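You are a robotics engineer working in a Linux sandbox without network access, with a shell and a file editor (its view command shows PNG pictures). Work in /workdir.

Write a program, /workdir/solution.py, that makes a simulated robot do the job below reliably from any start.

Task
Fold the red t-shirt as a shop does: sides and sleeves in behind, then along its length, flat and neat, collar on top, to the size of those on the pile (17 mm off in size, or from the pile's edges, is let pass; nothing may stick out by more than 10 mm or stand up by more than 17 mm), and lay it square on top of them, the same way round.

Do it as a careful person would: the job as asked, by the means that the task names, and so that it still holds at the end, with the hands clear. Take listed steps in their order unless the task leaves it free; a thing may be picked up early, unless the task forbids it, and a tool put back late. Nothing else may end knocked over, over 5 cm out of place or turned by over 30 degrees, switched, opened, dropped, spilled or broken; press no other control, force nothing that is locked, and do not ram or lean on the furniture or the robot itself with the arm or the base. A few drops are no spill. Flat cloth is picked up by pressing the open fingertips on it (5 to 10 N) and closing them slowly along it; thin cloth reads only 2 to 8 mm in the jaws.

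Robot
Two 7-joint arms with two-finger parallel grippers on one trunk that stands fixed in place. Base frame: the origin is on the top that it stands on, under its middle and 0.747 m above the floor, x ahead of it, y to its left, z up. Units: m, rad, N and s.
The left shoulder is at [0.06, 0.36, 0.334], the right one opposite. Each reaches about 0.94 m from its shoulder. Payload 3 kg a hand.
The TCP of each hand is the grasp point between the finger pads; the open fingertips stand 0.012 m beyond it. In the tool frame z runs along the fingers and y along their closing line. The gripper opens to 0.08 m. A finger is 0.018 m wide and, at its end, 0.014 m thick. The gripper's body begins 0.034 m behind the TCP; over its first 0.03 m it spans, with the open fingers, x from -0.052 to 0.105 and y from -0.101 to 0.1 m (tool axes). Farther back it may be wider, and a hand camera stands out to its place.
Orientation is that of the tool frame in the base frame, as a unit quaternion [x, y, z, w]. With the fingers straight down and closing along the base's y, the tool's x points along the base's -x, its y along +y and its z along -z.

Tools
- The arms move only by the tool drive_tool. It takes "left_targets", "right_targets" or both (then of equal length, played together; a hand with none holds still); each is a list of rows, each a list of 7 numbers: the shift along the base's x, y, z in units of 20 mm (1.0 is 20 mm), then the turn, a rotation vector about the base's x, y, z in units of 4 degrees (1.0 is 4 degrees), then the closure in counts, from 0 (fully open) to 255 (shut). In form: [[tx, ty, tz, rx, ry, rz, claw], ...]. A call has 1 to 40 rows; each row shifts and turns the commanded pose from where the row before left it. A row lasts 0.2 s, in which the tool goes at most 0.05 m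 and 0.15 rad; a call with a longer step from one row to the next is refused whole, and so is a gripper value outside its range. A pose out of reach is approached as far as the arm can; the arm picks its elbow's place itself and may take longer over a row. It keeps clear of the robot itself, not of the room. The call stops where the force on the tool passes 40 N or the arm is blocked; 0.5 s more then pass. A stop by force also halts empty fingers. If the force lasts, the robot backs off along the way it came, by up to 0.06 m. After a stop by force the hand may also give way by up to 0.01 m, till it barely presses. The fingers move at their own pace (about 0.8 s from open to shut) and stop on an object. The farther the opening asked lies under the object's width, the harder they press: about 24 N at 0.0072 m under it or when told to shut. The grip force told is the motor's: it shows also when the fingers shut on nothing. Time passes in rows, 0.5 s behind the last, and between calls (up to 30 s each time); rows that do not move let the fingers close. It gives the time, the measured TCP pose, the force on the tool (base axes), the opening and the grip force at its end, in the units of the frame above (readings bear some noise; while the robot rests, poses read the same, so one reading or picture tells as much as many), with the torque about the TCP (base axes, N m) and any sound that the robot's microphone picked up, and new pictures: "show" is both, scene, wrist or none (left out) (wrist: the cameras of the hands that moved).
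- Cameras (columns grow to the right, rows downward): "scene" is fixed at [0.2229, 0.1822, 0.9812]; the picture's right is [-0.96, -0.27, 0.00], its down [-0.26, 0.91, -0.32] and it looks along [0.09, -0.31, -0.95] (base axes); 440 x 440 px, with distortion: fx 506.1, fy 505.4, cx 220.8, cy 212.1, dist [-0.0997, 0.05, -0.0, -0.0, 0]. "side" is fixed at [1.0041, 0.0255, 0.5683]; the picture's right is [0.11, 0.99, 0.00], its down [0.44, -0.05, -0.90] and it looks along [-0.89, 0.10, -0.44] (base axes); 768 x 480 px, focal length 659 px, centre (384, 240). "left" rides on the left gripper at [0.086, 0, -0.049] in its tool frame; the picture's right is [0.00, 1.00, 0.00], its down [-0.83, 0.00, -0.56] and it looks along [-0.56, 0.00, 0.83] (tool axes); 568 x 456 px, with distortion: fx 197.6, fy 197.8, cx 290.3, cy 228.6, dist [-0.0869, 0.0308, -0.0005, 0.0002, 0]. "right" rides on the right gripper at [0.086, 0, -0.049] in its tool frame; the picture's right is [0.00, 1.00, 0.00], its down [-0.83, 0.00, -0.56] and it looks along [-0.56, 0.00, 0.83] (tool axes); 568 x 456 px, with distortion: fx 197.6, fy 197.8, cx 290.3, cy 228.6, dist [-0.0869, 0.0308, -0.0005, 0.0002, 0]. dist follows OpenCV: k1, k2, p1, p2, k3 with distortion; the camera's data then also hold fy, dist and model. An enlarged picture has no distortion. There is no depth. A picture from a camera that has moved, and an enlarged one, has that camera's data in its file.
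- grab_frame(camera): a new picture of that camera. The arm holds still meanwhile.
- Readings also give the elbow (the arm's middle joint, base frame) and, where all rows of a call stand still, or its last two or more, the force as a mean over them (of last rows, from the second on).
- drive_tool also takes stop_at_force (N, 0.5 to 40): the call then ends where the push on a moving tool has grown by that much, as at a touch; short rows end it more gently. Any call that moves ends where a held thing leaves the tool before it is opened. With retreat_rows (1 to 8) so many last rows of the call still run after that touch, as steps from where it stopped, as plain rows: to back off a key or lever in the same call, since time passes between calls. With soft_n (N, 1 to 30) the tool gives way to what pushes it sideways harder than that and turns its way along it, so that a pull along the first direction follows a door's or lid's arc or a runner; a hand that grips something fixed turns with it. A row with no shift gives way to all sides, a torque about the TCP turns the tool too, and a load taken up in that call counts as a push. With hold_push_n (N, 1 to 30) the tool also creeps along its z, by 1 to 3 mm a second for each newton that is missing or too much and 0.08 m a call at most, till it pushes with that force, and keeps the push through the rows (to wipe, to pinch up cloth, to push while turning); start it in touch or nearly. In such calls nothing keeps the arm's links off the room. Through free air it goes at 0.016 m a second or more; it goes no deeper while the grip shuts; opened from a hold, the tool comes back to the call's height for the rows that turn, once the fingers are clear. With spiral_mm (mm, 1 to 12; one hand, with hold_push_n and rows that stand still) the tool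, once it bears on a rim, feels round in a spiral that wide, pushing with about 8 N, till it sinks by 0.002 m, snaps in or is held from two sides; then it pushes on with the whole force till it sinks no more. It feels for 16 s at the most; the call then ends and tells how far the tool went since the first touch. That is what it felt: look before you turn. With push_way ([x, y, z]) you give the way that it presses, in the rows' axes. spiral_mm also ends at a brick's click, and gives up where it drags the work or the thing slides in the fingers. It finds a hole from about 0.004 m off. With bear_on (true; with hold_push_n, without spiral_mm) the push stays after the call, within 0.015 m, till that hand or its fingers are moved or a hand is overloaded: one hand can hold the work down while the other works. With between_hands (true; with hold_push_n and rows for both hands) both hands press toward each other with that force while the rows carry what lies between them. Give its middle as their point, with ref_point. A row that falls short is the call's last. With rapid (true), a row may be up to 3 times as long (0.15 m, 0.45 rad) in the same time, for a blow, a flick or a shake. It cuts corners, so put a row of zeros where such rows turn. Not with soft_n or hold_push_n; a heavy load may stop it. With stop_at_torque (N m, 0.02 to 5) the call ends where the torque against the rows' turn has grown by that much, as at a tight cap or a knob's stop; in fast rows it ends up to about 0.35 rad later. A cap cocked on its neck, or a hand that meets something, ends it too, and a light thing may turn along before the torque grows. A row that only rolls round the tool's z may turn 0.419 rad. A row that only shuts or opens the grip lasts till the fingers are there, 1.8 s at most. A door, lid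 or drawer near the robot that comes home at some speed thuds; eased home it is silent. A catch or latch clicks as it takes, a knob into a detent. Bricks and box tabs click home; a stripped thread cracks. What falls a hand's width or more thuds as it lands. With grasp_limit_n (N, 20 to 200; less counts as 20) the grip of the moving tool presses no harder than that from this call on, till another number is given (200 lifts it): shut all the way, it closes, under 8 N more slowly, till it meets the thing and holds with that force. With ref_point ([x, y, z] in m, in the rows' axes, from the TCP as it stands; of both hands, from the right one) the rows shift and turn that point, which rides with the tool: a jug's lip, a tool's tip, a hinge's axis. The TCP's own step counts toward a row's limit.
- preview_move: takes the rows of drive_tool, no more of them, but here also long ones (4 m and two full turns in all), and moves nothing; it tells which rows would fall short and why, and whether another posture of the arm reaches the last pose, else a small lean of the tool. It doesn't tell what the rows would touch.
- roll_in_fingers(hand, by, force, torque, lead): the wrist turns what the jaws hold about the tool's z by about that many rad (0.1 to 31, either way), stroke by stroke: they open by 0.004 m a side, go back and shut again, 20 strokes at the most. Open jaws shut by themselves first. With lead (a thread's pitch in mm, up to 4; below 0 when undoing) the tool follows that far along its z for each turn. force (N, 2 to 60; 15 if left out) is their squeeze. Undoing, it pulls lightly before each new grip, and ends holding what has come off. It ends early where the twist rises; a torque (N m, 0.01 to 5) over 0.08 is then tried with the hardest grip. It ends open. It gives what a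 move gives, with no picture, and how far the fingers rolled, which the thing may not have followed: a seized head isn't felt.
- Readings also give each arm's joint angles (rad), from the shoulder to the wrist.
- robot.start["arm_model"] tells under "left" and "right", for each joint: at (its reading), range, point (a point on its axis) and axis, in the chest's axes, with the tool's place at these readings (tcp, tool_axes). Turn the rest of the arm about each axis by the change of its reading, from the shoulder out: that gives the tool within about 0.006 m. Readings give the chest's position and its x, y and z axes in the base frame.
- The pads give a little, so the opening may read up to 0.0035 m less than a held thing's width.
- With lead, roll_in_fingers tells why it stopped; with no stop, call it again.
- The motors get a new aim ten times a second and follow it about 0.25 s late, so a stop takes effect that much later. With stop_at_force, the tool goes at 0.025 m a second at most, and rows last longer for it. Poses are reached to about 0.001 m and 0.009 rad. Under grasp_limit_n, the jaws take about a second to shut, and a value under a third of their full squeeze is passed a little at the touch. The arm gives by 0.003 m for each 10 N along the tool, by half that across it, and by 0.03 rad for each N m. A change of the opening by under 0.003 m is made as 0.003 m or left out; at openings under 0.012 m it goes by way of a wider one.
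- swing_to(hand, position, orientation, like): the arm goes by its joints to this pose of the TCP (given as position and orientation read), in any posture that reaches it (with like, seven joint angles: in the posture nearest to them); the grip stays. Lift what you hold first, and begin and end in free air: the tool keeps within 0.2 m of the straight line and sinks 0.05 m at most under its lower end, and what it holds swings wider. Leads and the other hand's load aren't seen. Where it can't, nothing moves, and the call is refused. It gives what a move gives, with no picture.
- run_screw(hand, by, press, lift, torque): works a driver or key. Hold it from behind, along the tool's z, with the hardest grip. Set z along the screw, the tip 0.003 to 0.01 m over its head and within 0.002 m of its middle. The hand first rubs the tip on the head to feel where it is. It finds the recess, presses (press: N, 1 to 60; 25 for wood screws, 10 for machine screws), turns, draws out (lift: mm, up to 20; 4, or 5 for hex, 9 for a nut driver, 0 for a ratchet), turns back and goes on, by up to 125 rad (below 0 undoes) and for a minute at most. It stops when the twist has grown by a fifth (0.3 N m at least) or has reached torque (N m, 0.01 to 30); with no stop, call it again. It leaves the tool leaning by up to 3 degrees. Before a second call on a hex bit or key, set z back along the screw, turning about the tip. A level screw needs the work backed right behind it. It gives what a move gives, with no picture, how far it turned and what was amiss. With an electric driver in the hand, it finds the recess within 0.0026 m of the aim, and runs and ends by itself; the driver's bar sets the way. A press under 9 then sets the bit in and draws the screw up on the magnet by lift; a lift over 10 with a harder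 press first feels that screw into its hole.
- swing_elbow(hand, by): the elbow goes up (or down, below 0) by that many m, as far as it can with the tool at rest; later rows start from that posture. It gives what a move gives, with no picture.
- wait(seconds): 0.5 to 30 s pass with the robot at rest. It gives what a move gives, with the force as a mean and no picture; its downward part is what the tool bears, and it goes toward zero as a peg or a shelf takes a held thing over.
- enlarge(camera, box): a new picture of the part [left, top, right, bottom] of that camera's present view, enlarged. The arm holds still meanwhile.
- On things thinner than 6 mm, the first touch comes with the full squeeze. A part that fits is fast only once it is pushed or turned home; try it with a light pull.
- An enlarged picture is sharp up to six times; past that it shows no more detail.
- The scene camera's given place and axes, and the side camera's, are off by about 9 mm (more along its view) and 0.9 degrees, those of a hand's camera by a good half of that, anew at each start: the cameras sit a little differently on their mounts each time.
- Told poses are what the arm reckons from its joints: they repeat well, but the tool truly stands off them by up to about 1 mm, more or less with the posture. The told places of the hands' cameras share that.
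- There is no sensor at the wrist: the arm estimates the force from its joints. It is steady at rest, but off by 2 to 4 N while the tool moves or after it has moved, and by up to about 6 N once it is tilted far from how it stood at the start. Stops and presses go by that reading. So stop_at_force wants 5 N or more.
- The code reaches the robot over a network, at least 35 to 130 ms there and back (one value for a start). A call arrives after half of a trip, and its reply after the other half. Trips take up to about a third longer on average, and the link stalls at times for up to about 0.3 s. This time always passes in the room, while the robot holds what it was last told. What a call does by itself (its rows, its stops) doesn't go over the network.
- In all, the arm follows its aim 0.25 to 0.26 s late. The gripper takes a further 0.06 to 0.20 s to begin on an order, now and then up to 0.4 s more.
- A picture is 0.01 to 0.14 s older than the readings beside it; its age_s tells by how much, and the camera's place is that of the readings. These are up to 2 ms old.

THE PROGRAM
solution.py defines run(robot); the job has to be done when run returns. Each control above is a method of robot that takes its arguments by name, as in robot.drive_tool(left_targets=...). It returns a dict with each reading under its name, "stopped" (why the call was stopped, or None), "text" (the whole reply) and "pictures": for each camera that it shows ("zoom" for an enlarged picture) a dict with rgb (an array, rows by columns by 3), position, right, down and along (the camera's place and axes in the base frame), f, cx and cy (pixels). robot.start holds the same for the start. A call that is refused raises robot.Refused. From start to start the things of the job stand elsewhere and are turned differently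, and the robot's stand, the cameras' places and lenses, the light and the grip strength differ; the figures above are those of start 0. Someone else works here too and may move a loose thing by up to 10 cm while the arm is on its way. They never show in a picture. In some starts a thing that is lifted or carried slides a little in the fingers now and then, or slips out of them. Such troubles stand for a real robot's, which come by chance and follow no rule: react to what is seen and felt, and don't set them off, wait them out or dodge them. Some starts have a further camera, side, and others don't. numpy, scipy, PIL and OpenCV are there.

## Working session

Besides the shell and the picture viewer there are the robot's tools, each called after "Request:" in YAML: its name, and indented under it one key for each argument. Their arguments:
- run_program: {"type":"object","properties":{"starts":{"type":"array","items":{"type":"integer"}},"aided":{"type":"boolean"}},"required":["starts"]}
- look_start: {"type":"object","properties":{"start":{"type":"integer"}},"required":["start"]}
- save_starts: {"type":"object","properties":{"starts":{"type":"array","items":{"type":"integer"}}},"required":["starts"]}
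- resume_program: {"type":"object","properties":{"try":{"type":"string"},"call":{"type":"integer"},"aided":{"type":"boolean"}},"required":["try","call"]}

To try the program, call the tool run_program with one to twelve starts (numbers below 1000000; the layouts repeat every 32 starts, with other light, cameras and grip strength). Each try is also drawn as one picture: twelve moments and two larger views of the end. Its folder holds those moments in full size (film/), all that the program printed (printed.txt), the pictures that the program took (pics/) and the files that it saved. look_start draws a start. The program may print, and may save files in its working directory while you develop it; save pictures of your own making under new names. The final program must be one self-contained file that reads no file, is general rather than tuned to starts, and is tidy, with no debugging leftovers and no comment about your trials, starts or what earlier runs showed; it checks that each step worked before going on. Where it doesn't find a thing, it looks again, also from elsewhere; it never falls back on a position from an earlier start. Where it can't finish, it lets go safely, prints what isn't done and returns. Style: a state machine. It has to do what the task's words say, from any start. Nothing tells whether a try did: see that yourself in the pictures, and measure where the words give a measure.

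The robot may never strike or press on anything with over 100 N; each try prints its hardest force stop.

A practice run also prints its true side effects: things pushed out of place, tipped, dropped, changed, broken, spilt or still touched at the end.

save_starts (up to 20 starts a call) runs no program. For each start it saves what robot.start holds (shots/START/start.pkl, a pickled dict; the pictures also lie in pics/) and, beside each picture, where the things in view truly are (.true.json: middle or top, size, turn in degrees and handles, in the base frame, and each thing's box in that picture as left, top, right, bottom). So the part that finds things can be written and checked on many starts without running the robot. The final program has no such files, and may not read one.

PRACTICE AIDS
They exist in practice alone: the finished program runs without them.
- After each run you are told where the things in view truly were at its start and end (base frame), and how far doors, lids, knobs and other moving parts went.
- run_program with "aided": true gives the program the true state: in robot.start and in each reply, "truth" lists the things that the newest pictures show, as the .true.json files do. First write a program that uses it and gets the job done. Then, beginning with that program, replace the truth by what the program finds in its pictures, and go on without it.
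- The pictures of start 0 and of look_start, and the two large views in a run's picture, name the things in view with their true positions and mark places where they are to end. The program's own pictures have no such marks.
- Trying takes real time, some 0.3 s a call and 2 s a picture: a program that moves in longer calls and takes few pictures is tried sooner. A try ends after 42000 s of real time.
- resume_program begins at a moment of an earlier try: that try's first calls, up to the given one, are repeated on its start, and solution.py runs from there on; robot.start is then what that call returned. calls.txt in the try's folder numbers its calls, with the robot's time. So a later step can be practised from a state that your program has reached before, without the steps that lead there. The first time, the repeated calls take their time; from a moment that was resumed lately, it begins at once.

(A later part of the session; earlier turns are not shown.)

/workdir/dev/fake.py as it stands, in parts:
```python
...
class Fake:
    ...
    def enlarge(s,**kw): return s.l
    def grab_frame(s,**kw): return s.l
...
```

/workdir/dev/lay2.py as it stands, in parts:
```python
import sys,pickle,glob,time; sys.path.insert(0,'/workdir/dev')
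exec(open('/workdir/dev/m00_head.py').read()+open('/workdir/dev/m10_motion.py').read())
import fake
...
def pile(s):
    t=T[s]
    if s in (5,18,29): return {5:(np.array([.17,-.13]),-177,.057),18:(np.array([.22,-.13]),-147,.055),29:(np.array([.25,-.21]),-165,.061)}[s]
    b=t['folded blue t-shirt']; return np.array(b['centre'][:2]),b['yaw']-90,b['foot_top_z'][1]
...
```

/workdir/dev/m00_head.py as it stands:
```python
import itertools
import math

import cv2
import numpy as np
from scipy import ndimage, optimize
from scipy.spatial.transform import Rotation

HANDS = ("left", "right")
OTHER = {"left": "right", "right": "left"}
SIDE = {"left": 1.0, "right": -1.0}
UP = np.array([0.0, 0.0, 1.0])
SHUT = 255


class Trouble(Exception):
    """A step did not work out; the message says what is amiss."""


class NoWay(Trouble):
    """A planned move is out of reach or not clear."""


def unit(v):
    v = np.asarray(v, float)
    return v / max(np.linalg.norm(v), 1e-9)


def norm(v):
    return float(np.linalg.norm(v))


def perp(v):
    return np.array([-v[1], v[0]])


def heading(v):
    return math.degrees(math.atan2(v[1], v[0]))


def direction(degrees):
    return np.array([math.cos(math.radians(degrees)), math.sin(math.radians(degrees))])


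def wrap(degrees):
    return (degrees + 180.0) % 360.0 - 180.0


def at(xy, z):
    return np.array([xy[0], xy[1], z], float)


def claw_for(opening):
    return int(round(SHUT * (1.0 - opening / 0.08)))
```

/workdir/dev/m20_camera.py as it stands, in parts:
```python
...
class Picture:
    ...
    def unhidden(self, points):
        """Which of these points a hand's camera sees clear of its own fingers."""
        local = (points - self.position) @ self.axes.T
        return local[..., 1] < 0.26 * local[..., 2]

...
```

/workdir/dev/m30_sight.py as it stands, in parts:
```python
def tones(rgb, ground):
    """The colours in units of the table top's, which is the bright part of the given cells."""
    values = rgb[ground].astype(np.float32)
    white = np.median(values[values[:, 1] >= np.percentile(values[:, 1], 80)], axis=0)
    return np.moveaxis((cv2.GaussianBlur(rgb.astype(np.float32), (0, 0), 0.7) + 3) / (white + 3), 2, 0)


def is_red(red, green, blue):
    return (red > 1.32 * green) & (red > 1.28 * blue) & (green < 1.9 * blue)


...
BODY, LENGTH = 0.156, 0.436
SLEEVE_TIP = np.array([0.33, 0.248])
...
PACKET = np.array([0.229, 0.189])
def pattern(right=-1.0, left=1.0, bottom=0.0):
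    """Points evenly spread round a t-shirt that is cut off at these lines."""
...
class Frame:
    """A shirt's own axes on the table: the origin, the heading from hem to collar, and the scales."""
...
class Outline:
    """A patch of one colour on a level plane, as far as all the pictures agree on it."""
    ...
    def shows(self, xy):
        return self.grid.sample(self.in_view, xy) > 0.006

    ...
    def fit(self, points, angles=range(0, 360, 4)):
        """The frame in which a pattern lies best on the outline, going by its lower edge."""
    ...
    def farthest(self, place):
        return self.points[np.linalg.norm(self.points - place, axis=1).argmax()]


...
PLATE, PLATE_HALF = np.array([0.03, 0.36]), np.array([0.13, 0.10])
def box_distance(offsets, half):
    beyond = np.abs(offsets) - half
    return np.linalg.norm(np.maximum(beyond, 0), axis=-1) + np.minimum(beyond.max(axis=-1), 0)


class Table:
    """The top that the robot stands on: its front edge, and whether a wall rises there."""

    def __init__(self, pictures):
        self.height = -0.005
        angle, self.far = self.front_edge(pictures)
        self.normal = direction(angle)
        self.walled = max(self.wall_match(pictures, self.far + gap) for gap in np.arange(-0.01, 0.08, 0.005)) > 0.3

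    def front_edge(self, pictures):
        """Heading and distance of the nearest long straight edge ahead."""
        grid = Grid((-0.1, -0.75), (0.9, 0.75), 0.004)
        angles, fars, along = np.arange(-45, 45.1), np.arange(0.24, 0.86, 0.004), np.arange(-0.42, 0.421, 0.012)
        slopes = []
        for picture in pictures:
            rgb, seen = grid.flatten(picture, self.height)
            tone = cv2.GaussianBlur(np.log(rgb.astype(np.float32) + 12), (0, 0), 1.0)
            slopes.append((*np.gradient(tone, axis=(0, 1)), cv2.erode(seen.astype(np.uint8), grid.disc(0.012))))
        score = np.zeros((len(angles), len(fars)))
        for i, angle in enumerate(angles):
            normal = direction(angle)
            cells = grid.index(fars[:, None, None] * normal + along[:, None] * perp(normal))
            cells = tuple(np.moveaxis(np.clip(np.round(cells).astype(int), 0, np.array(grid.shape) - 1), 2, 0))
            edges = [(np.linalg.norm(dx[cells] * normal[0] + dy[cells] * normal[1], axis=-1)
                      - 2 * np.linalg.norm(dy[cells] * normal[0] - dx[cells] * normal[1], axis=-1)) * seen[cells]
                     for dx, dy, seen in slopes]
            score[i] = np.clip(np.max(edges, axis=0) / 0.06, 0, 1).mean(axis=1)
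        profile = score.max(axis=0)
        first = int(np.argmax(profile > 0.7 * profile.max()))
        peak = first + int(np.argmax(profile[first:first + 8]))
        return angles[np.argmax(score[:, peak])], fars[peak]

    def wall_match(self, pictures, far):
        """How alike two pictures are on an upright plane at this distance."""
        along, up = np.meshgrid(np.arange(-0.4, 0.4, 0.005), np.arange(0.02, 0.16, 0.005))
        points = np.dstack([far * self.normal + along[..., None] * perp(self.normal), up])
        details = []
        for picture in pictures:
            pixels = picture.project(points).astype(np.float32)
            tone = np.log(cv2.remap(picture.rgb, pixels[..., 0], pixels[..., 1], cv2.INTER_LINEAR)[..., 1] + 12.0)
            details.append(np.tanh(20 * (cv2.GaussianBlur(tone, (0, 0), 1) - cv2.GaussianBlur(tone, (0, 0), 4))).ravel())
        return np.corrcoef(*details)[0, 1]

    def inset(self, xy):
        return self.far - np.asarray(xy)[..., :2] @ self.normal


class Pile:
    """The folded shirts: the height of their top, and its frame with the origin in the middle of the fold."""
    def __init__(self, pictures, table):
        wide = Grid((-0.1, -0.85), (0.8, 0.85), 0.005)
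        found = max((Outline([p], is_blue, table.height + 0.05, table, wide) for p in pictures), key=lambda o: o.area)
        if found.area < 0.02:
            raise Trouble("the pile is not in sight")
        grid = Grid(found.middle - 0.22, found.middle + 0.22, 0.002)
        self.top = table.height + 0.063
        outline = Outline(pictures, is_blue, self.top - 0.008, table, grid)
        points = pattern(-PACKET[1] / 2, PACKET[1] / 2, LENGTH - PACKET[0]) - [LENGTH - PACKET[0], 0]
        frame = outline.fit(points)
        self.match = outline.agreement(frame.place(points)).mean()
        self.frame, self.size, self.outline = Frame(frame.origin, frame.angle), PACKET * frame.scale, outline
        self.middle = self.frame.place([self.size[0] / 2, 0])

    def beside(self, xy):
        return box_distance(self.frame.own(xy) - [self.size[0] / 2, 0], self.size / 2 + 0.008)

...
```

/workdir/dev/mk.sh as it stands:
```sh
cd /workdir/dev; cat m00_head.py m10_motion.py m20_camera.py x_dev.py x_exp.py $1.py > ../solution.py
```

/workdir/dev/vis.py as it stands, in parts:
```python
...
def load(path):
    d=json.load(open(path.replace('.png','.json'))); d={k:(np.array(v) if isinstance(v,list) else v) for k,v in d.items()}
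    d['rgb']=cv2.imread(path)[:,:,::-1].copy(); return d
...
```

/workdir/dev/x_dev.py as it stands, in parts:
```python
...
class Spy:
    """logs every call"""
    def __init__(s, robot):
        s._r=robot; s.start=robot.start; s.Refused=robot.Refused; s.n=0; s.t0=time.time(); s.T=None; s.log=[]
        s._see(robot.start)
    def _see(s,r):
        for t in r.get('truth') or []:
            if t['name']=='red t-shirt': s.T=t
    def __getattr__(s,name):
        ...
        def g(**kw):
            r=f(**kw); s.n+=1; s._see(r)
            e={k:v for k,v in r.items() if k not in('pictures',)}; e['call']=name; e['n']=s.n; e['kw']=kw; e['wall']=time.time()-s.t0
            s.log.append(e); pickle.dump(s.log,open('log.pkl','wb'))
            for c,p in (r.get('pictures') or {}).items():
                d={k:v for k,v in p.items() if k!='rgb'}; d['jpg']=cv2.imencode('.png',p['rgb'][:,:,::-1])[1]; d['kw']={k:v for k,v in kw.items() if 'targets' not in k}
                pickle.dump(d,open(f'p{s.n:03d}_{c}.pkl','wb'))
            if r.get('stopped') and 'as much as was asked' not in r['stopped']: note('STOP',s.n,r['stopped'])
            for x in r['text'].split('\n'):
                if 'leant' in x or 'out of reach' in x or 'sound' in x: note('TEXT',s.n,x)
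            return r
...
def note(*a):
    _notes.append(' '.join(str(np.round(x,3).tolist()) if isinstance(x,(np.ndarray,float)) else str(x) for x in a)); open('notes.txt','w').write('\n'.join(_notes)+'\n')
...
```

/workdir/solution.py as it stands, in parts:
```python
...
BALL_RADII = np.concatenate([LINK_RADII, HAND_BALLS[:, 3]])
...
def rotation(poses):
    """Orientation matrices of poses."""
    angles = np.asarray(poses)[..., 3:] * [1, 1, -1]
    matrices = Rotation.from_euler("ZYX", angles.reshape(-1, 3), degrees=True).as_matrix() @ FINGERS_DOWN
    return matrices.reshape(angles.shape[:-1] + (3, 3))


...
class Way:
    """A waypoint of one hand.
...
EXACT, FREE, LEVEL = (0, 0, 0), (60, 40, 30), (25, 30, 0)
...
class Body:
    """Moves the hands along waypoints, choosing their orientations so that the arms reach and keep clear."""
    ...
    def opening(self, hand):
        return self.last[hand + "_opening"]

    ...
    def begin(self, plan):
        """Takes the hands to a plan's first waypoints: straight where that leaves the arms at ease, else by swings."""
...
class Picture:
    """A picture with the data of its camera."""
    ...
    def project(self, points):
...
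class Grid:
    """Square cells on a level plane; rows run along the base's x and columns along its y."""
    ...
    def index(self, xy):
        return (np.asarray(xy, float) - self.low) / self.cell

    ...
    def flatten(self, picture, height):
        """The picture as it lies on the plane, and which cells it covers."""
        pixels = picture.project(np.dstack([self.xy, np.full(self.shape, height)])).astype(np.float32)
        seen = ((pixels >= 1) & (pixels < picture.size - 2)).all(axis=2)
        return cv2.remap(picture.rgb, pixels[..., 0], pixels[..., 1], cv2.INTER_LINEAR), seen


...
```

```bash
cd /workdir/dev; python3 - <<'E'
s=open('m30_sight.py').read()
a=s.index('    def wall_match'); b=s.index('    def inset(')
s=s[:a]+s[b:]
a=s.index('        self.walled = max'); b=s.index('\n    def front_edge')
s=s[:a]+s[b:]
s=s.replace('its front edge, and whether a wall rises there.','its height and its front edge.')
s=s.replace("self.frame, self.size, self.outline = Frame(frame.origin, frame.angle), PACKET * frame.scale, outline","self.frame, self.size = Frame(frame.origin, frame.angle), PACKET * frame.scale")
open('m30_sight.py','w').write(s)
E
cat > m40_hands.py <<'E'


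# ----------------------------------------------------------------------------------------------
# Handling cloth
# ----------------------------------------------------------------------------------------------

HOVER = 0.12
WORK_AREA = ((-0.1, -0.75), (0.75, 0.75))


class Grip:
    """Where to pinch, along which heading the fingers close, and by how many degrees that may be off."""

    def __init__(self, place, closing, play=12, opening=0.03):
        self.place, self.closing, self.play, self.opening = np.asarray(place, float), closing, play, opening


def part(ways, first, last=None):
    return {hand: w[first:last] for hand, w in ways.items()}


def excess(*amounts):
    """The sum of the squares of those amounts that are above zero, in square centimetres."""
    return sum(np.maximum(0, 100 * amount) ** 2 for amount in amounts)


class Bench:
    """The robot at its table: looks, finds room, and pinches, carries and lets go of cloth."""

    def __init__(self, robot):
        self.robot, self.body = robot, Body(robot)
        self.table = self.pile = None
        self.camera_shifts = {hand: np.zeros(3) for hand in HANDS}

    # Looking

    def picture(self, hand, data=None):
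        picture = Picture(data or self.robot.grab_frame(camera=hand)["pictures"][hand])
        picture.position += rotation(self.body.now[hand].pose) @ self.camera_shifts[hand]
        return picture

    def enlarged(self, hand, picture, points):
        pixels = np.clip(picture.project(points), 0, picture.size)
        box = np.r_[pixels.min(axis=0), pixels.max(axis=0)].astype(int)
        if (box[2:] - box[:2]).min() < 20:
            return picture
        return self.picture(hand, self.robot.enlarge(camera=hand, box=box.tolist())["pictures"]["zoom"])

    def go(self, ways):
        """Takes empty hands to these waypoints, one for each."""
        ways = {h: [w] for h, w in ways.items() if norm(self.body.now[h].pose[:3] - w.tip) > 0.01}
        if ways:
            self.check(self.body.begin(self.body.plan([ways])))

    def rest(self, hands=HANDS):
        self.go({h: Way(np.array([0.42, 0.2 * SIDE[h], 0.36]), 0, 18, give=EXACT) for h in hands})

    def look(self, thickness=0.005):
        """The outline of the red shirt on the table, seen by both hands."""
        self.rest()
        height = self.table.height + thickness
        pictures = {h: self.picture(h) for h in HANDS}
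        rough = Outline(pictures.values(), is_red, height, self.table, Grid(*WORK_AREA, 0.005))
        if rough.area < 0.008:
            raise Lost("the red t-shirt is not in sight")
        low, high = rough.points.min(axis=0) - 0.05, rough.points.max(axis=0) + 0.05
        corners = np.array([[x, y, height] for x in (low[0], high[0]) for y in (low[1], high[1])])
        pictures = [self.enlarged(h, p, corners) for h, p in pictures.items()]
        return Outline(pictures, is_red, height, self.table, Grid(low, high, 0.0015))

    def unmoved(self, outline, hand, place):
        """Whether the hand's camera still sees the outline round this place."""
        grid = Grid(place[:2] - 0.08, place[:2] + 0.08, 0.002)
        picture = self.picture(hand)
        rgb, seen = grid.flatten(picture, outline.height)
        seen &= picture.unhidden(np.dstack([grid.xy, np.full(grid.shape, outline.height)])) & outline.shows(grid.xy)
        depth = outline.depth(grid.xy)
        inside, outside = seen & (depth > 0.006), seen & (depth < -0.02)
        if not outside.any():
            return True
        red = is_red(*tones(rgb, outside))
        return (inside & ~red).sum() <= 0.15 * inside.sum() and (outside & red).sum() <= 0.15 * outside.sum()

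    # Finding room

    def awkward(self, hand, xy, height):
        """A rough price for bringing the fingertips to these places."""
        arms = self.body.arms
        own, other, mast = (np.linalg.norm(xy - p, axis=-1) for p in (arms[hand].foot, arms[OTHER[hand]].foot, 0))
        amounts = [np.interp(height, [0.1, 0.33], [0.235, 0.15]) - own, own - 0.74, 0.22 - other,
                   np.interp(height, [0.1, 0.2], [0.16, 0.13]) - mast, (0.1 - self.pile.beside(xy)) * (height < 0.04)]
        return excess(*amounts, *[xy @ normal + 0.12 - far for normal, far in self.body.walls])

    def crowded(self, xy, margin=0.0, overhang=0.0):
        """A rough price for laying cloth at these places."""
        return excess(0.015 + margin - overhang - self.table.inset(xy),
                      0.015 + margin - self.pile.beside(xy),
                      0.075 + margin - np.linalg.norm(xy, axis=-1),
                      margin - box_distance(np.stack([xy[..., 0], np.abs(xy[..., 1])], -1) - PLATE, PLATE_HALF))

    def sites(self, angles, cloth, hands, price=None, count=3):
        """The frames that leave the most room, each with its price.

        In the frame's own axes, cloth lists places with the overhang allowed there, and hands lists
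        each hand's places with their heights. price adds to that, by origin and angle.
        """
        origins = Grid((0.0, -0.5), (0.68, 0.5), 0.0125).xy.reshape(-1, 2)
        angles, cloth = np.array(angles, float), np.array(cloth, float)
        prices = np.zeros((len(angles), len(origins)))
        for row, angle in zip(prices, angles):
            turn = Frame((0, 0), angle)
            row += self.crowded(origins[:, None] + turn.place(cloth[:, :2]), overhang=cloth[:, 2]).sum(axis=1)
            row += price(origins, angle) if price else 0
            good = row < row.min() + 150
            for hand, places in hands.items():
                places = np.array(places, float)
                row[good] += self.awkward(hand, origins[good, None] + turn.place(places[:, :2]), places[:, 2]).sum(axis=1)
            row[~good] = np.inf
        found = []
        while len(found) < count and np.isfinite(prices.min()):
            i, j = np.unravel_index(prices.argmin(), prices.shape)
            found.append((prices[i, j], Frame(origins[j], angles[i])))
            prices[np.ix_(np.abs(wrap(angles - angles[i])) < 12, np.linalg.norm(origins - origins[j], axis=1) < 0.03)] = np.inf
        return found

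    def open_place(self, hand):
        """The middle of the free part of the table."""
        ring = [[*(0.15 * direction(a)), 0] for a in range(0, 360, 45)]
        return self.sites([0], ring, {hand: [[0, 0, 0]]},
                          lambda origins, _: 20 * np.linalg.norm(origins - [0.32, 0], axis=1), 1)[0][1].origin

    # Moving

    @staticmethod
    def check(stopped):
        if stopped:
            raise Trouble(f"a move was stopped: {stopped}")

    def above(self, hand, xy, height):
        """A place at this height over the table, moved outward where it would be close to the arm's column."""
        outward = np.asarray(xy)[:2] - self.body.arms[hand].foot
        return at(xy[:2] + unit(outward) * np.clip(0.28 - norm(outward), 0, 0.04), self.table.height + height)

    def pinching(self, grips, carry):
        """The ways to take these grips, carry them along these waypoints and let go: one for each turn of the hands."""
        level, choices = self.table.height, []
        for hand, grip in grips.items():
            bearing = heading(grip.place - self.body.arms[hand].foot)
            end = next(way.tip for way in reversed(carry[hand]) if way.tip is not None)
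            leave = [Way(claw=claw_for(0.036)), Way(end + 0.03 * UP),
                     Way(self.above(hand, end, end[2] - level + 0.14), give=FREE)]
            choices.append([[Way(at(grip.place, level + HOVER), bearing + turn, give=(grip.play, 20, 0)),
                             Way(at(grip.place, level + 0.02), claw=claw_for(grip.opening)),
                             Way(at(grip.place, level))] + carry[hand] + leave
                            for turn in sorted((wrap(grip.closing + k - bearing) for k in (90, -90)), key=abs)])
        return [dict(zip(grips, ways)) for ways in itertools.product(*choices)]

    def holds(self, hand):
        return self.body.now[hand].claw == SHUT and self.body.opening(hand) > 0.0008

    def pinch(self, plan, outline, thickness=0.0):
        """Takes the grips of a plan, unless the cloth has been moved. Gives the rest of the plan."""
        body, ways = self.body, plan.ways
        self.check(body.begin(plan))
        if not all(self.unmoved(outline, hand, w[2].tip) for hand, w in ways.items()):
            raise Trouble("the t-shirt is no longer where it was seen")
        low = {h: w[2].tip + UP * (thickness + 0.008 * abs(math.sin(math.radians(w[2].pitch))) - PRESS)
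               for h, w in ways.items()}
        self.check(body.move({h: [w[1], Way(low[h], rows=3)] for h, w in ways.items()}))
        self.check(body.move({h: [Way(claw=SHUT), Way(low[h] + 0.015 * UP)] for h in ways}))
        if not all(self.holds(hand) for hand in ways):
            raise Trouble("a pinch took no cloth")
        return part(ways, 3)

    def carry(self, ways):
        """Carries the pinched cloth along the rest of a plan and lets go of it."""
        self.check(self.body.move(part(ways, 0, -3)))
        if not all(self.holds(hand) for hand in ways):
            raise Trouble("the cloth slipped out of the fingers")
        self.check(self.body.move(part(ways, -3)))

    def try_moves(self, moves):
        """Makes the first of these moves that there is room for."""
        for ways in moves:
            try:
                return self.body.move(ways)
            except NoWay:
                continue
        return None

    def let_go(self):
        """Puts down on the table whatever is held, opens the hands and lifts them clear."""
        body, level = self.body, self.table.height
        holding = [h for h in HANDS if self.holds(h)]
        if holding and max(body.tip(h)[2] for h in holding) > level + 0.05:
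            middle = np.mean([body.tip(h) for h in holding], axis=0)
            shift = at(self.open_place(holding[0]) - middle[:2], 0)
            self.try_moves({h: [Way(body.tip(h) + share * shift, give=FREE),
                                Way(at(body.tip(h) + share * shift, level + height), give=FREE)] for h in holding}
                           for height in (0.05, 0.1) for share in (1.0, 0.7, 0.4))
        body.move({h: [Way(claw=claw_for(0.04))] for h in HANDS})
        for hand in sorted(HANDS, key=lambda h: -body.tip(h)[2]):
            tip = body.tip(hand)
            if tip[2] < level + 0.15:
                outward = at(unit(tip[:2] - body.arms[hand].foot), 0)
                self.try_moves({hand: [Way(tip + 0.02 * UP), Way(at(tip + shift, level + 0.18), give=FREE)]}
                               for shift in (0 * UP, 0.05 * outward, np.array([0.1, 0, 0]), -0.08 * outward))
E
cat > m50_job.py <<'E'


# ----------------------------------------------------------------------------------------------
# The job, as a state machine: each state does one step and gives the state that follows.
# ----------------------------------------------------------------------------------------------

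PRESS = 0.001
MOST_TROUBLES, MOST_UNFOLDS = 12, 16


class Job:
    def __init__(self, robot):
        self.bench = Bench(robot)
        self.body = self.bench.body
        self.outline = self.frame = None
        self.released = {}
        self.troubles = self.unfolds = 0
        self.resume = self.survey
        self.undone = "the t-shirt is not folded"

    def run(self):
        state = self.resume
        while state:
            try:
                state = state()
            except Trouble as trouble:
                print(f"{state.__name__}: {trouble}")
                self.troubles += 1
                state = self.recover if self.troubles < MOST_TROUBLES else self.give_up

    def recover(self):
        self.bench.let_go()
        return self.resume

    def give_up(self):
        try:
            self.bench.let_go()
        except Trouble as trouble:
            print(f"letting go: {trouble}")
        print(f"Not done: {self.undone}.")

    # Getting to know the place

    def survey(self):
        """Finds the table's edge and the pile from high up."""
        bench, body = self.bench, self.body
        balls = np.vstack([body.arms[h].balls(body.now[h].q) for h in HANDS])
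        bench.check(body.move({h: [Way(np.array([0.375, 0.3 * SIDE[h], 0.49]), 0, 22, give=EXACT)] for h in HANDS}))
        pictures = [bench.picture(h) for h in HANDS]
        table = bench.table = Table(pictures)
        # The room beyond the edge counts as free only where the arms stood in it at the start.
        open_ahead = (np.tile(BALL_RADII, 2) - table.inset(balls)).max() > 0.03
        behind = max(-table.normal @ arm.foot for arm in body.arms.values())
        body.walls = [(table.normal, table.far + (0.35 if open_ahead else 0.0)), (-table.normal, behind + 0.28)]
        body.pile = bench.pile = Pile(pictures, table)
        self.resume = self.gauge
        return self.gauge

    def gauge(self):
        """Touches a bare spot of the table with each hand, and sets its camera right by the fingertips."""
        bench, body = self.bench, self.body
        cloth = bench.look(0.02).points[::40]
        ring = [[*(0.1 * direction(a)), 0] for a in range(0, 360, 45)]
        heights = []
        for hand in HANDS:
            def price(origins, _):
                gaps = np.linalg.norm(origins[:, None] - cloth, axis=2).min(axis=1)
                return excess(0.12 - gaps) + 10 * np.linalg.norm(origins - [0.4, 0.1 * SIDE[hand]], axis=1)

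            spot = bench.sites([0], ring, {hand: [[0, 0, 0]]}, price, 1)[0][1].origin
            plan = body.plan([{hand: [Way(at(spot, HOVER), heading(spot - body.arms[hand].foot), give=(30, 10, 0), claw=0),
                                      Way(at(spot, 0.012)), Way(at(spot, -0.025), speed=0.01), Way(at(spot, HOVER))]}])
            bench.check(body.begin(plan) or body.move(part(plan.ways, 0, 2)))
            self.set_camera(hand)
            if not body.move(part(plan.ways, 2, 3), stop_at_force=6):
                raise Trouble("the table top was not felt")
            heights.append(body.tip(hand)[2] - 0.008 * abs(math.sin(math.radians(body.now[hand].pose[4]))))
            bench.check(body.move(part(plan.ways, 3)))
            bench.rest()
        body.table = bench.table.height = float(np.mean(heights))
        self.resume = self.inspect
        return self.inspect

    def set_camera(self, hand):
        pose = self.body.now[hand].pose
        around = pose[:3] + np.array([[x, y, 0] for x in (-0.03, 0.025) for y in (-0.07, 0.07)]) @ rotation(pose).T
        self.bench.enlarged(hand, self.bench.picture(hand), around)

    # Spreading the shirt out

    def inspect(self):
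        """Looks at the unfolded shirt and chooses the next step."""
        self.resume = self.inspect
        outline = self.outline = self.bench.look()
        points = pattern()
        frame = self.frame = outline.fit(points)
        agreement = outline.agreement(frame.place(points), 0.012)
        self.unfolds += 1
        if self.unfolds > MOST_UNFOLDS:
            return self.give_up
        if agreement[points[:, 0] < 0.12].mean() > 0.7 and abs(frame.scale[1] - 1) < 0.1:
            if agreement[points[:, 0] > 0.39].mean() > 0.45:
                return None
            return self.lay_by_hem
        return self.spread if self.far_corners() else self.draw_out

    def far_corners(self):
        """The two corners farthest apart, the left one first, other than the two that were held last."""
        hull = cv2.convexHull(self.outline.points.astype(np.float32))[:, 0]
        pairs = [(a, b) for a, b in itertools.permutations(hull, 2) if a[1] > b[1] + 0.1 and norm(a - b) > 0.38]
        if len(self.released) == 2:
            pairs = [p for p in pairs if max(norm(c - self.released[h]) for h, c in zip(HANDS, p)) > 0.15]
        return max(pairs, key=lambda p: norm(p[0] - p[1]), default=None)

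    def handle(self, options, thickness=0.0, enough=12.0):
        plan = self.body.plan(options, enough)
        self.released = {}
        self.bench.carry(self.bench.pinch(plan, self.outline, thickness))
        self.released = {hand: ways[-3].tip[:2] for hand, ways in plan.ways.items()}
        return plan.index

    def gather(self):
        """Drags the heap to the free part of the table."""
        bench, level = self.bench, self.bench.table.height
        place = self.outline.points[self.outline.depth(self.outline.points).argmax()]
        options = []
        for hand in sorted(HANDS, key=lambda h: bench.awkward(h, place, 0)):
            goal = bench.open_place(hand)
            options += bench.pinching({hand: Grip(place, heading(place - self.body.arms[hand].foot) + 90, 60, 0.05)},
                                      {hand: [Way(at(place, level + 0.06)), Way(at(goal, level + 0.06), give=FREE),
                                              Way(at(goal, level + 0.04))]})
        self.handle(options, 0.025)
        return self.inspect

    def draw_out(self):
        """Lifts the shirt by one corner and lays it down at full length, which shows the corner opposite."""
        bench, level, hand = self.bench, self.bench.table.height, "right"
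        place, outward = self.outline.tip(self.outline.farthest(self.outline.middle), 0.018)
        if bench.awkward(hand, place, 0) + bench.crowded(place, 0.01) > 4:
            return self.gather
        cloth = [[along, side * wide, 0] for along, wide in ((0, 0.07), (0.12, 0.11), (0.3, 0.1), (0.52, 0.02))
                 for side in (1, -1)]
        hands = {hand: [[-0.03, 0, 0.53], [0.52, 0, 0]], OTHER[hand]: [[0, 0, 0]]}
        options = []
        for _, site in bench.sites(range(-130, -49, 5), cloth, hands, lambda origins, angle: (
                ((angle + 90) / 30) ** 2 + 10 * np.linalg.norm(origins + 0.26 * direction(angle) - [0.33, 0], axis=1))):
            ways = [Way(at((place + self.outline.middle) / 2, level + 0.2), give=FREE),
                    Way(at(site.place([-0.03, 0]), level + 0.53), give=FREE), Way(rows=2),
                    Way(at(site.place([0.08, 0]), level + 0.42), give=FREE),
                    Way(at(site.place([0.45, 0]), level + 0.07), give=FREE),
                    Way(at(site.place([0.52, 0]), level + 0.02), give=FREE)]
            options += bench.pinching({hand: Grip(place, outward + 90, 45, 0.04)}, {hand: ways})
        self.handle(options)
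        return self.inspect

    def spread(self):
        """Hangs the shirt between two corners and lays it down away from the robot."""
        bench, level = self.bench, self.bench.table.height
        grips = {h: Grip(*self.outline.tip(corner, 0.016), 45, 0.036) for h, corner in zip(HANDS, self.far_corners())}
        apart = norm(grips["left"].place - grips["right"].place)
        half = np.clip(0.44, apart + 0.005, apart + 0.05) / 2
        cloth = [[along, side * wide, overhang] for side in (1, -1)
                 for along, wide, overhang in ((0, 0, 0), (0, 0.16, 0), (0.15, 0.17, 0), (0.33, 0.22, 0.09))]
        hands = {h: [[-0.04, SIDE[h] * half, 0.35], [0.3, SIDE[h] * half, 0.02], [0, SIDE[h] * 0.15, 0]] for h in HANDS}
        options = []
        for _, site in bench.sites(range(-30, 31, 5), cloth, hands, lambda origins, angle: (
                (angle / 15) ** 2 + 20 * np.linalg.norm(origins - [0.16, 0], axis=1)), 2):
            room = min(bench.table.inset(site.place([0, side * half])) for side in (1, -1))
            end = min(0.33, (room - 0.04) / (site.axes[0] @ bench.table.normal))
            ways = {h: [Way(at(site.place([0.12, SIDE[h] * half]), level + 0.37), give=FREE),
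                        Way(at(site.place([-0.04, SIDE[h] * half]), level + 0.37), give=FREE, speed=0.2), Way(rows=2),
                        Way(at(site.place([0.07, SIDE[h] * half]), level + 0.28), give=FREE),
                        Way(at(site.place([end, SIDE[h] * half]), level + 0.37 - end), give=FREE),
                        Way(at(site.place([end, SIDE[h] * half]), level + 0.02))] for h in HANDS}
            options += bench.pinching(grips, ways)
        self.handle(options)
        return self.inspect

    def lay_by_hem(self):
        """Hangs the shirt from its hem, so that the collar falls open, and lays it down toward the robot.

        It is first dabbed on its other face, which leaves the sleeves curled upward instead of under.
        """
        bench, level, frame = self.bench, self.bench.table.height, self.frame
        own = frame.own(self.outline.points)
        corners = [frame.place(own[np.argmax(side * own[:, 1] - own[:, 0])] + [0.01, -0.013 * side]) for side in (1, -1)]
        corners.sort(key=lambda corner: -corner[1])
        grips = {h: Grip(corner, frame.angle, 20) for h, corner in zip(HANDS, corners)}
        half = norm(corners[0] - corners[1]) / 2
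        cloth = [[along, side * wide, overhang] for side in (1, -1) for along, wide, overhang in (
            (0, 0, 0), (0, BODY, 0), (0.15, BODY, 0), (0.25, 0.2, 0), (*SLEEVE_TIP, 0.03), (0.42, 0.09, 0.07))]
        hands = {h: [[0.01, SIDE[h] * half, 0.02], [0.46, SIDE[h] * half, 0.45]] for h in HANDS}
        path = [(0.2, 0.25), (0.24, 0.45), (0.33, 0.36), (0.46, 0.22), (0.46, 0.45), (0.46, 0.45), (0.36, 0.36),
                (0.06, 0.06), (0.01, 0.012)]
        options = []
        for _, site in bench.sites(range(-40, 41, 5), cloth, hands, lambda origins, angle: (angle / 20) ** 2):
            ways = {h: [Way(at(site.place([along, SIDE[h] * half]), level + height), give=(30, 40, 30))
                        for along, height in path] for h in HANDS}
            options += bench.pinching(grips, ways)
        self.handle(options)
        return self.inspect


def run(robot):
    Job(robot).run()
E
python3 - <<'E'
s=open('m00_head.py').read()
if 'class Lost' not in s:
    s=s.replace('''def unit(v)''','''class Lost(Trouble):
    """The t-shirt is not where the hands look for it."""


def unit(v)''')
open('m00_head.py','w').write(s)
E
cat > x_run.py <<'E'


# ---- development harness ----
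import base64, zlib, traceback
def _enc(o):
    if isinstance(o,(Table,Pile,Frame)): return ('@',type(o).__name__,_enc(o.__dict__))
    if isinstance(o,dict): return {k:_enc(v) for k,v in o.items()}
    return o
def _dec(o):
    if isinstance(o,tuple) and len(o)==3 and isinstance(o[0],str) and o[0]=='@':
        x=object.__new__(globals()[o[1]]); x.__dict__.update(_dec(o[2])); return x
    if isinstance(o,dict): return {k:_dec(v) for k,v in o.items()}
    return o
class Halt(Exception): pass
def run(robot):
    r=Spy(robot); job=Job(r); b=job.body; snaps={}; counts={}; r.job=job
    for key,blob in SNAPS.items():
        if len(SNAPS)==1 or abs(key-robot.start['t'])<1e-6:
            d=_dec(pickle.loads(zlib.decompress(base64.b64decode(blob))))
            job.__dict__.update(d['job']); job.bench.__dict__.update(d['bench']); b.walls=d['walls']; b.table=job.bench.table.height; b.pile=job.bench.pile
            for h in HANDS: b.now[h].claw=d['claw'][h]
            job.resume=getattr(job,CONF.get('state') or d['state'])
    def wrapstate(name):
        f=getattr(Job,name)
        def g(self):
            counts[name]=counts.get(name,0)+1
            if self.bench.pile is not None:
                snaps.setdefault(r.moved,_enc(dict(state=name,job={k:v for k,v in self.__dict__.items() if k not in('bench','body','outline','resume')},claw={h:b.now[h].claw for h in HANDS},
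                    bench={k:v for k,v in self.bench.__dict__.items() if k not in('robot','body')},walls=b.walls,t=b.last['t'])))
                pickle.dump(snaps,open('snaps.pkl','wb'))
            T=r.T; note(f'#{r.n} (m{r.moved}) {name} t',b.last['t'],'w',round(time.time()-r.t0),*(['open',T['lies_open'],'top',T['top_z']] if T else []))
            if counts[name]>CONF.get('most',{}).get(name,999) or b.last['t']-robot.start['t']>CONF.get('seconds',1e9) and name not in CONF.get('free',()): raise Halt
            return f(self)
        g.__name__=name; setattr(Job,name,g)
    for name in STATES:
        if hasattr(Job,name): wrapstate(name)
    job.resume=getattr(job,job.resume.__name__)
    plan0=Body.plan
    def plan(self,options,enough=10.0):
        t=time.time()
        try: P=plan0(self,options,enough)
        except NoWay as e: note('   noplan',len(options),e); raise
        if len(next(iter(P.ways.values())))>1: note('   plan',P.index,'of',len(options),'cost',round(P.cost,1),'s',round(time.time()-t,1),*[f'{h[0]} {np.round(w[2].tip[:2],3).tolist()}{[round(a) for a in (w[2].yaw,w[2].pitch)]}->{np.round(w[-3].tip,3).tolist()}{[round(a) for a in (w[-3].yaw,w[-3].pitch,w[-3].roll)]}' for h,w in P.ways.items() if len(w)>2])
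        return P
    Body.plan=plan
    move0=Body.move
    def move(self,ways,**k):
        if any(w.claw==SHUT for v in ways.values() for w in v): note('   press',*[f"{h[0]} z{self.tip(h)[2]-self.table:.4f} F{self.last[h+'_ft_force']}" for h in ways])
        n=len(next(iter(ways.values())))
        if CONF.get('film') and n>4 and 'side' in robot.start['pictures'] and all(w.give==EXACT for v in ways.values() for w in v):
            for i in range(0,n,CONF['film']):
                s=move0(self,part(ways,i,i+CONF['film']),**k); r.grab_frame(camera='side')
                if s: return s
            return s
        s=move0(self,ways,**k)
        if any(w.claw==SHUT for v in ways.values() for w in v): note('   shut',*[self.opening(h) for h in ways])
        if 'stop_at_force' in k: note('   touch',*[f"{h[0]} {np.round(self.tip(h),4).tolist()} F{self.last[h+'_ft_force']}" for h in ways])
        return s
    Body.move=move
    globals()['print']=lambda *a:(note('PRINT',*a),__import__('builtins').print(*a))
    try: CONF.get('go',Job.run)(job)
    except Halt: note('HALT')
    except Exception: note('CRASH',traceback.format_exc()); raise
    note('END t',b.last['t'],'w',round(time.time()-r.t0))
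STATES='survey gauge measure_pile inspect gather draw_out turn_round spread lay_by_hem lay_by_shoulders fold_side check_side fold_length check_packet carry check_pile nudge search recover give_up finish'.split()
E
python3 - <<'E'
s=open('x_dev.py').read()
s=s.replace("s.n=0; s.t0","s.n=0; s.moved=0; s.t0").replace("r=f(**kw); s.n+=1; s._see(r)","r=f(**kw); s.n+=1; s._see(r)\n            if name in('drive_tool','swing_to'): s.moved=s.n")
s=s.replace("cv2.imencode('.png',p['rgb'][:,:,::-1])[1]","cv2.imencode('.jpg',p['rgb'][:,:,::-1],[cv2.IMWRITE_JPEG_QUALITY,97,cv2.IMWRITE_JPEG_SAMPLING_FACTOR,cv2.IMWRITE_JPEG_SAMPLING_FACTOR_444])[1]")
open('x_dev.py','w').write(s)
E
cat > mk.py <<'E'
"""mk.py [final] | [CONF-expr] [TRY n] [extra.py]: builds solution.py (n = Spy number of a move call with a snapshot)"""
import sys,glob,pickle,zlib,base64,os,re
os.chdir('/workdir/dev'); src=''.join(open(f).read() for f in sorted(glob.glob('m[0-9]*.py'))); a=sys.argv[1:]
if a[:1]!=['final']:
    snaps={}; extra=''.join(open(x).read() for x in a if x.endswith('.py')); a=[x for x in a if not x.endswith('.py')]
    if len(a)>2:
        d=pickle.load(open(f'../runs/{a[1]}/snaps.pkl','rb'))[int(a[2])]; snaps[d['t']]=base64.b64encode(zlib.compress(pickle.dumps(d))).decode()
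        L=pickle.load(open(f'../runs/{a[1]}/log.pkl','rb')); n=len(open(f'../runs/{a[1]}/calls.txt').read().strip().split('\n')); print('resume',a[1],'at call',n-len(L)+int(a[2]),d['state'])
    src+=open('x_dev.py').read()+open('x_run.py').read()+extra+f'\nCONF=dict({a[0] if a else ""})\nSNAPS={snaps!r}\n'
open('../solution.py','w').write(src)
E
head -3 ../runs/028_start0/calls.txt
```

```text
1 3.0 s drive_tool
2 9.0 s drive_tool
3 10.8 s drive_tool
```

```bash
cd /workdir; ls dev; wc -l dev/m*.py dev/x_*.py
```

```text
base0.py
dbg.py
dry.py
e1.py
e10.py
e11.py
e12.py
e13.py
e14.py
e15.py
e16.py
e17.py
e18.py
e19.py
e2.py
e20.py
e3.py
e4.py
e5.py
e6.py
e7.py
e8.py
e9.py
edges.pkl
fake.py
kin0.py
lay2.py
m00_head.py
m10_motion.py
m20_camera.py
m30_sight.py
m40_hands.py
m50_job.py
mk.py
mk.sh
old
pk.py
place.py
rect.py
sheet.py
show.sh
t1.py
t2.py
t3.py
truth0.pkl
vis.py
x_dev.py
x_exp.py
x_run.py
   59 dev/m00_head.py
  421 dev/m10_motion.py
   64 dev/m20_camera.py
  220 dev/m30_sight.py
  207 dev/m40_hands.py
  205 dev/m50_job.py
   10 dev/mk.py
   34 dev/x_dev.py
   46 dev/x_exp.py
   65 dev/x_run.py
 1331 total
```

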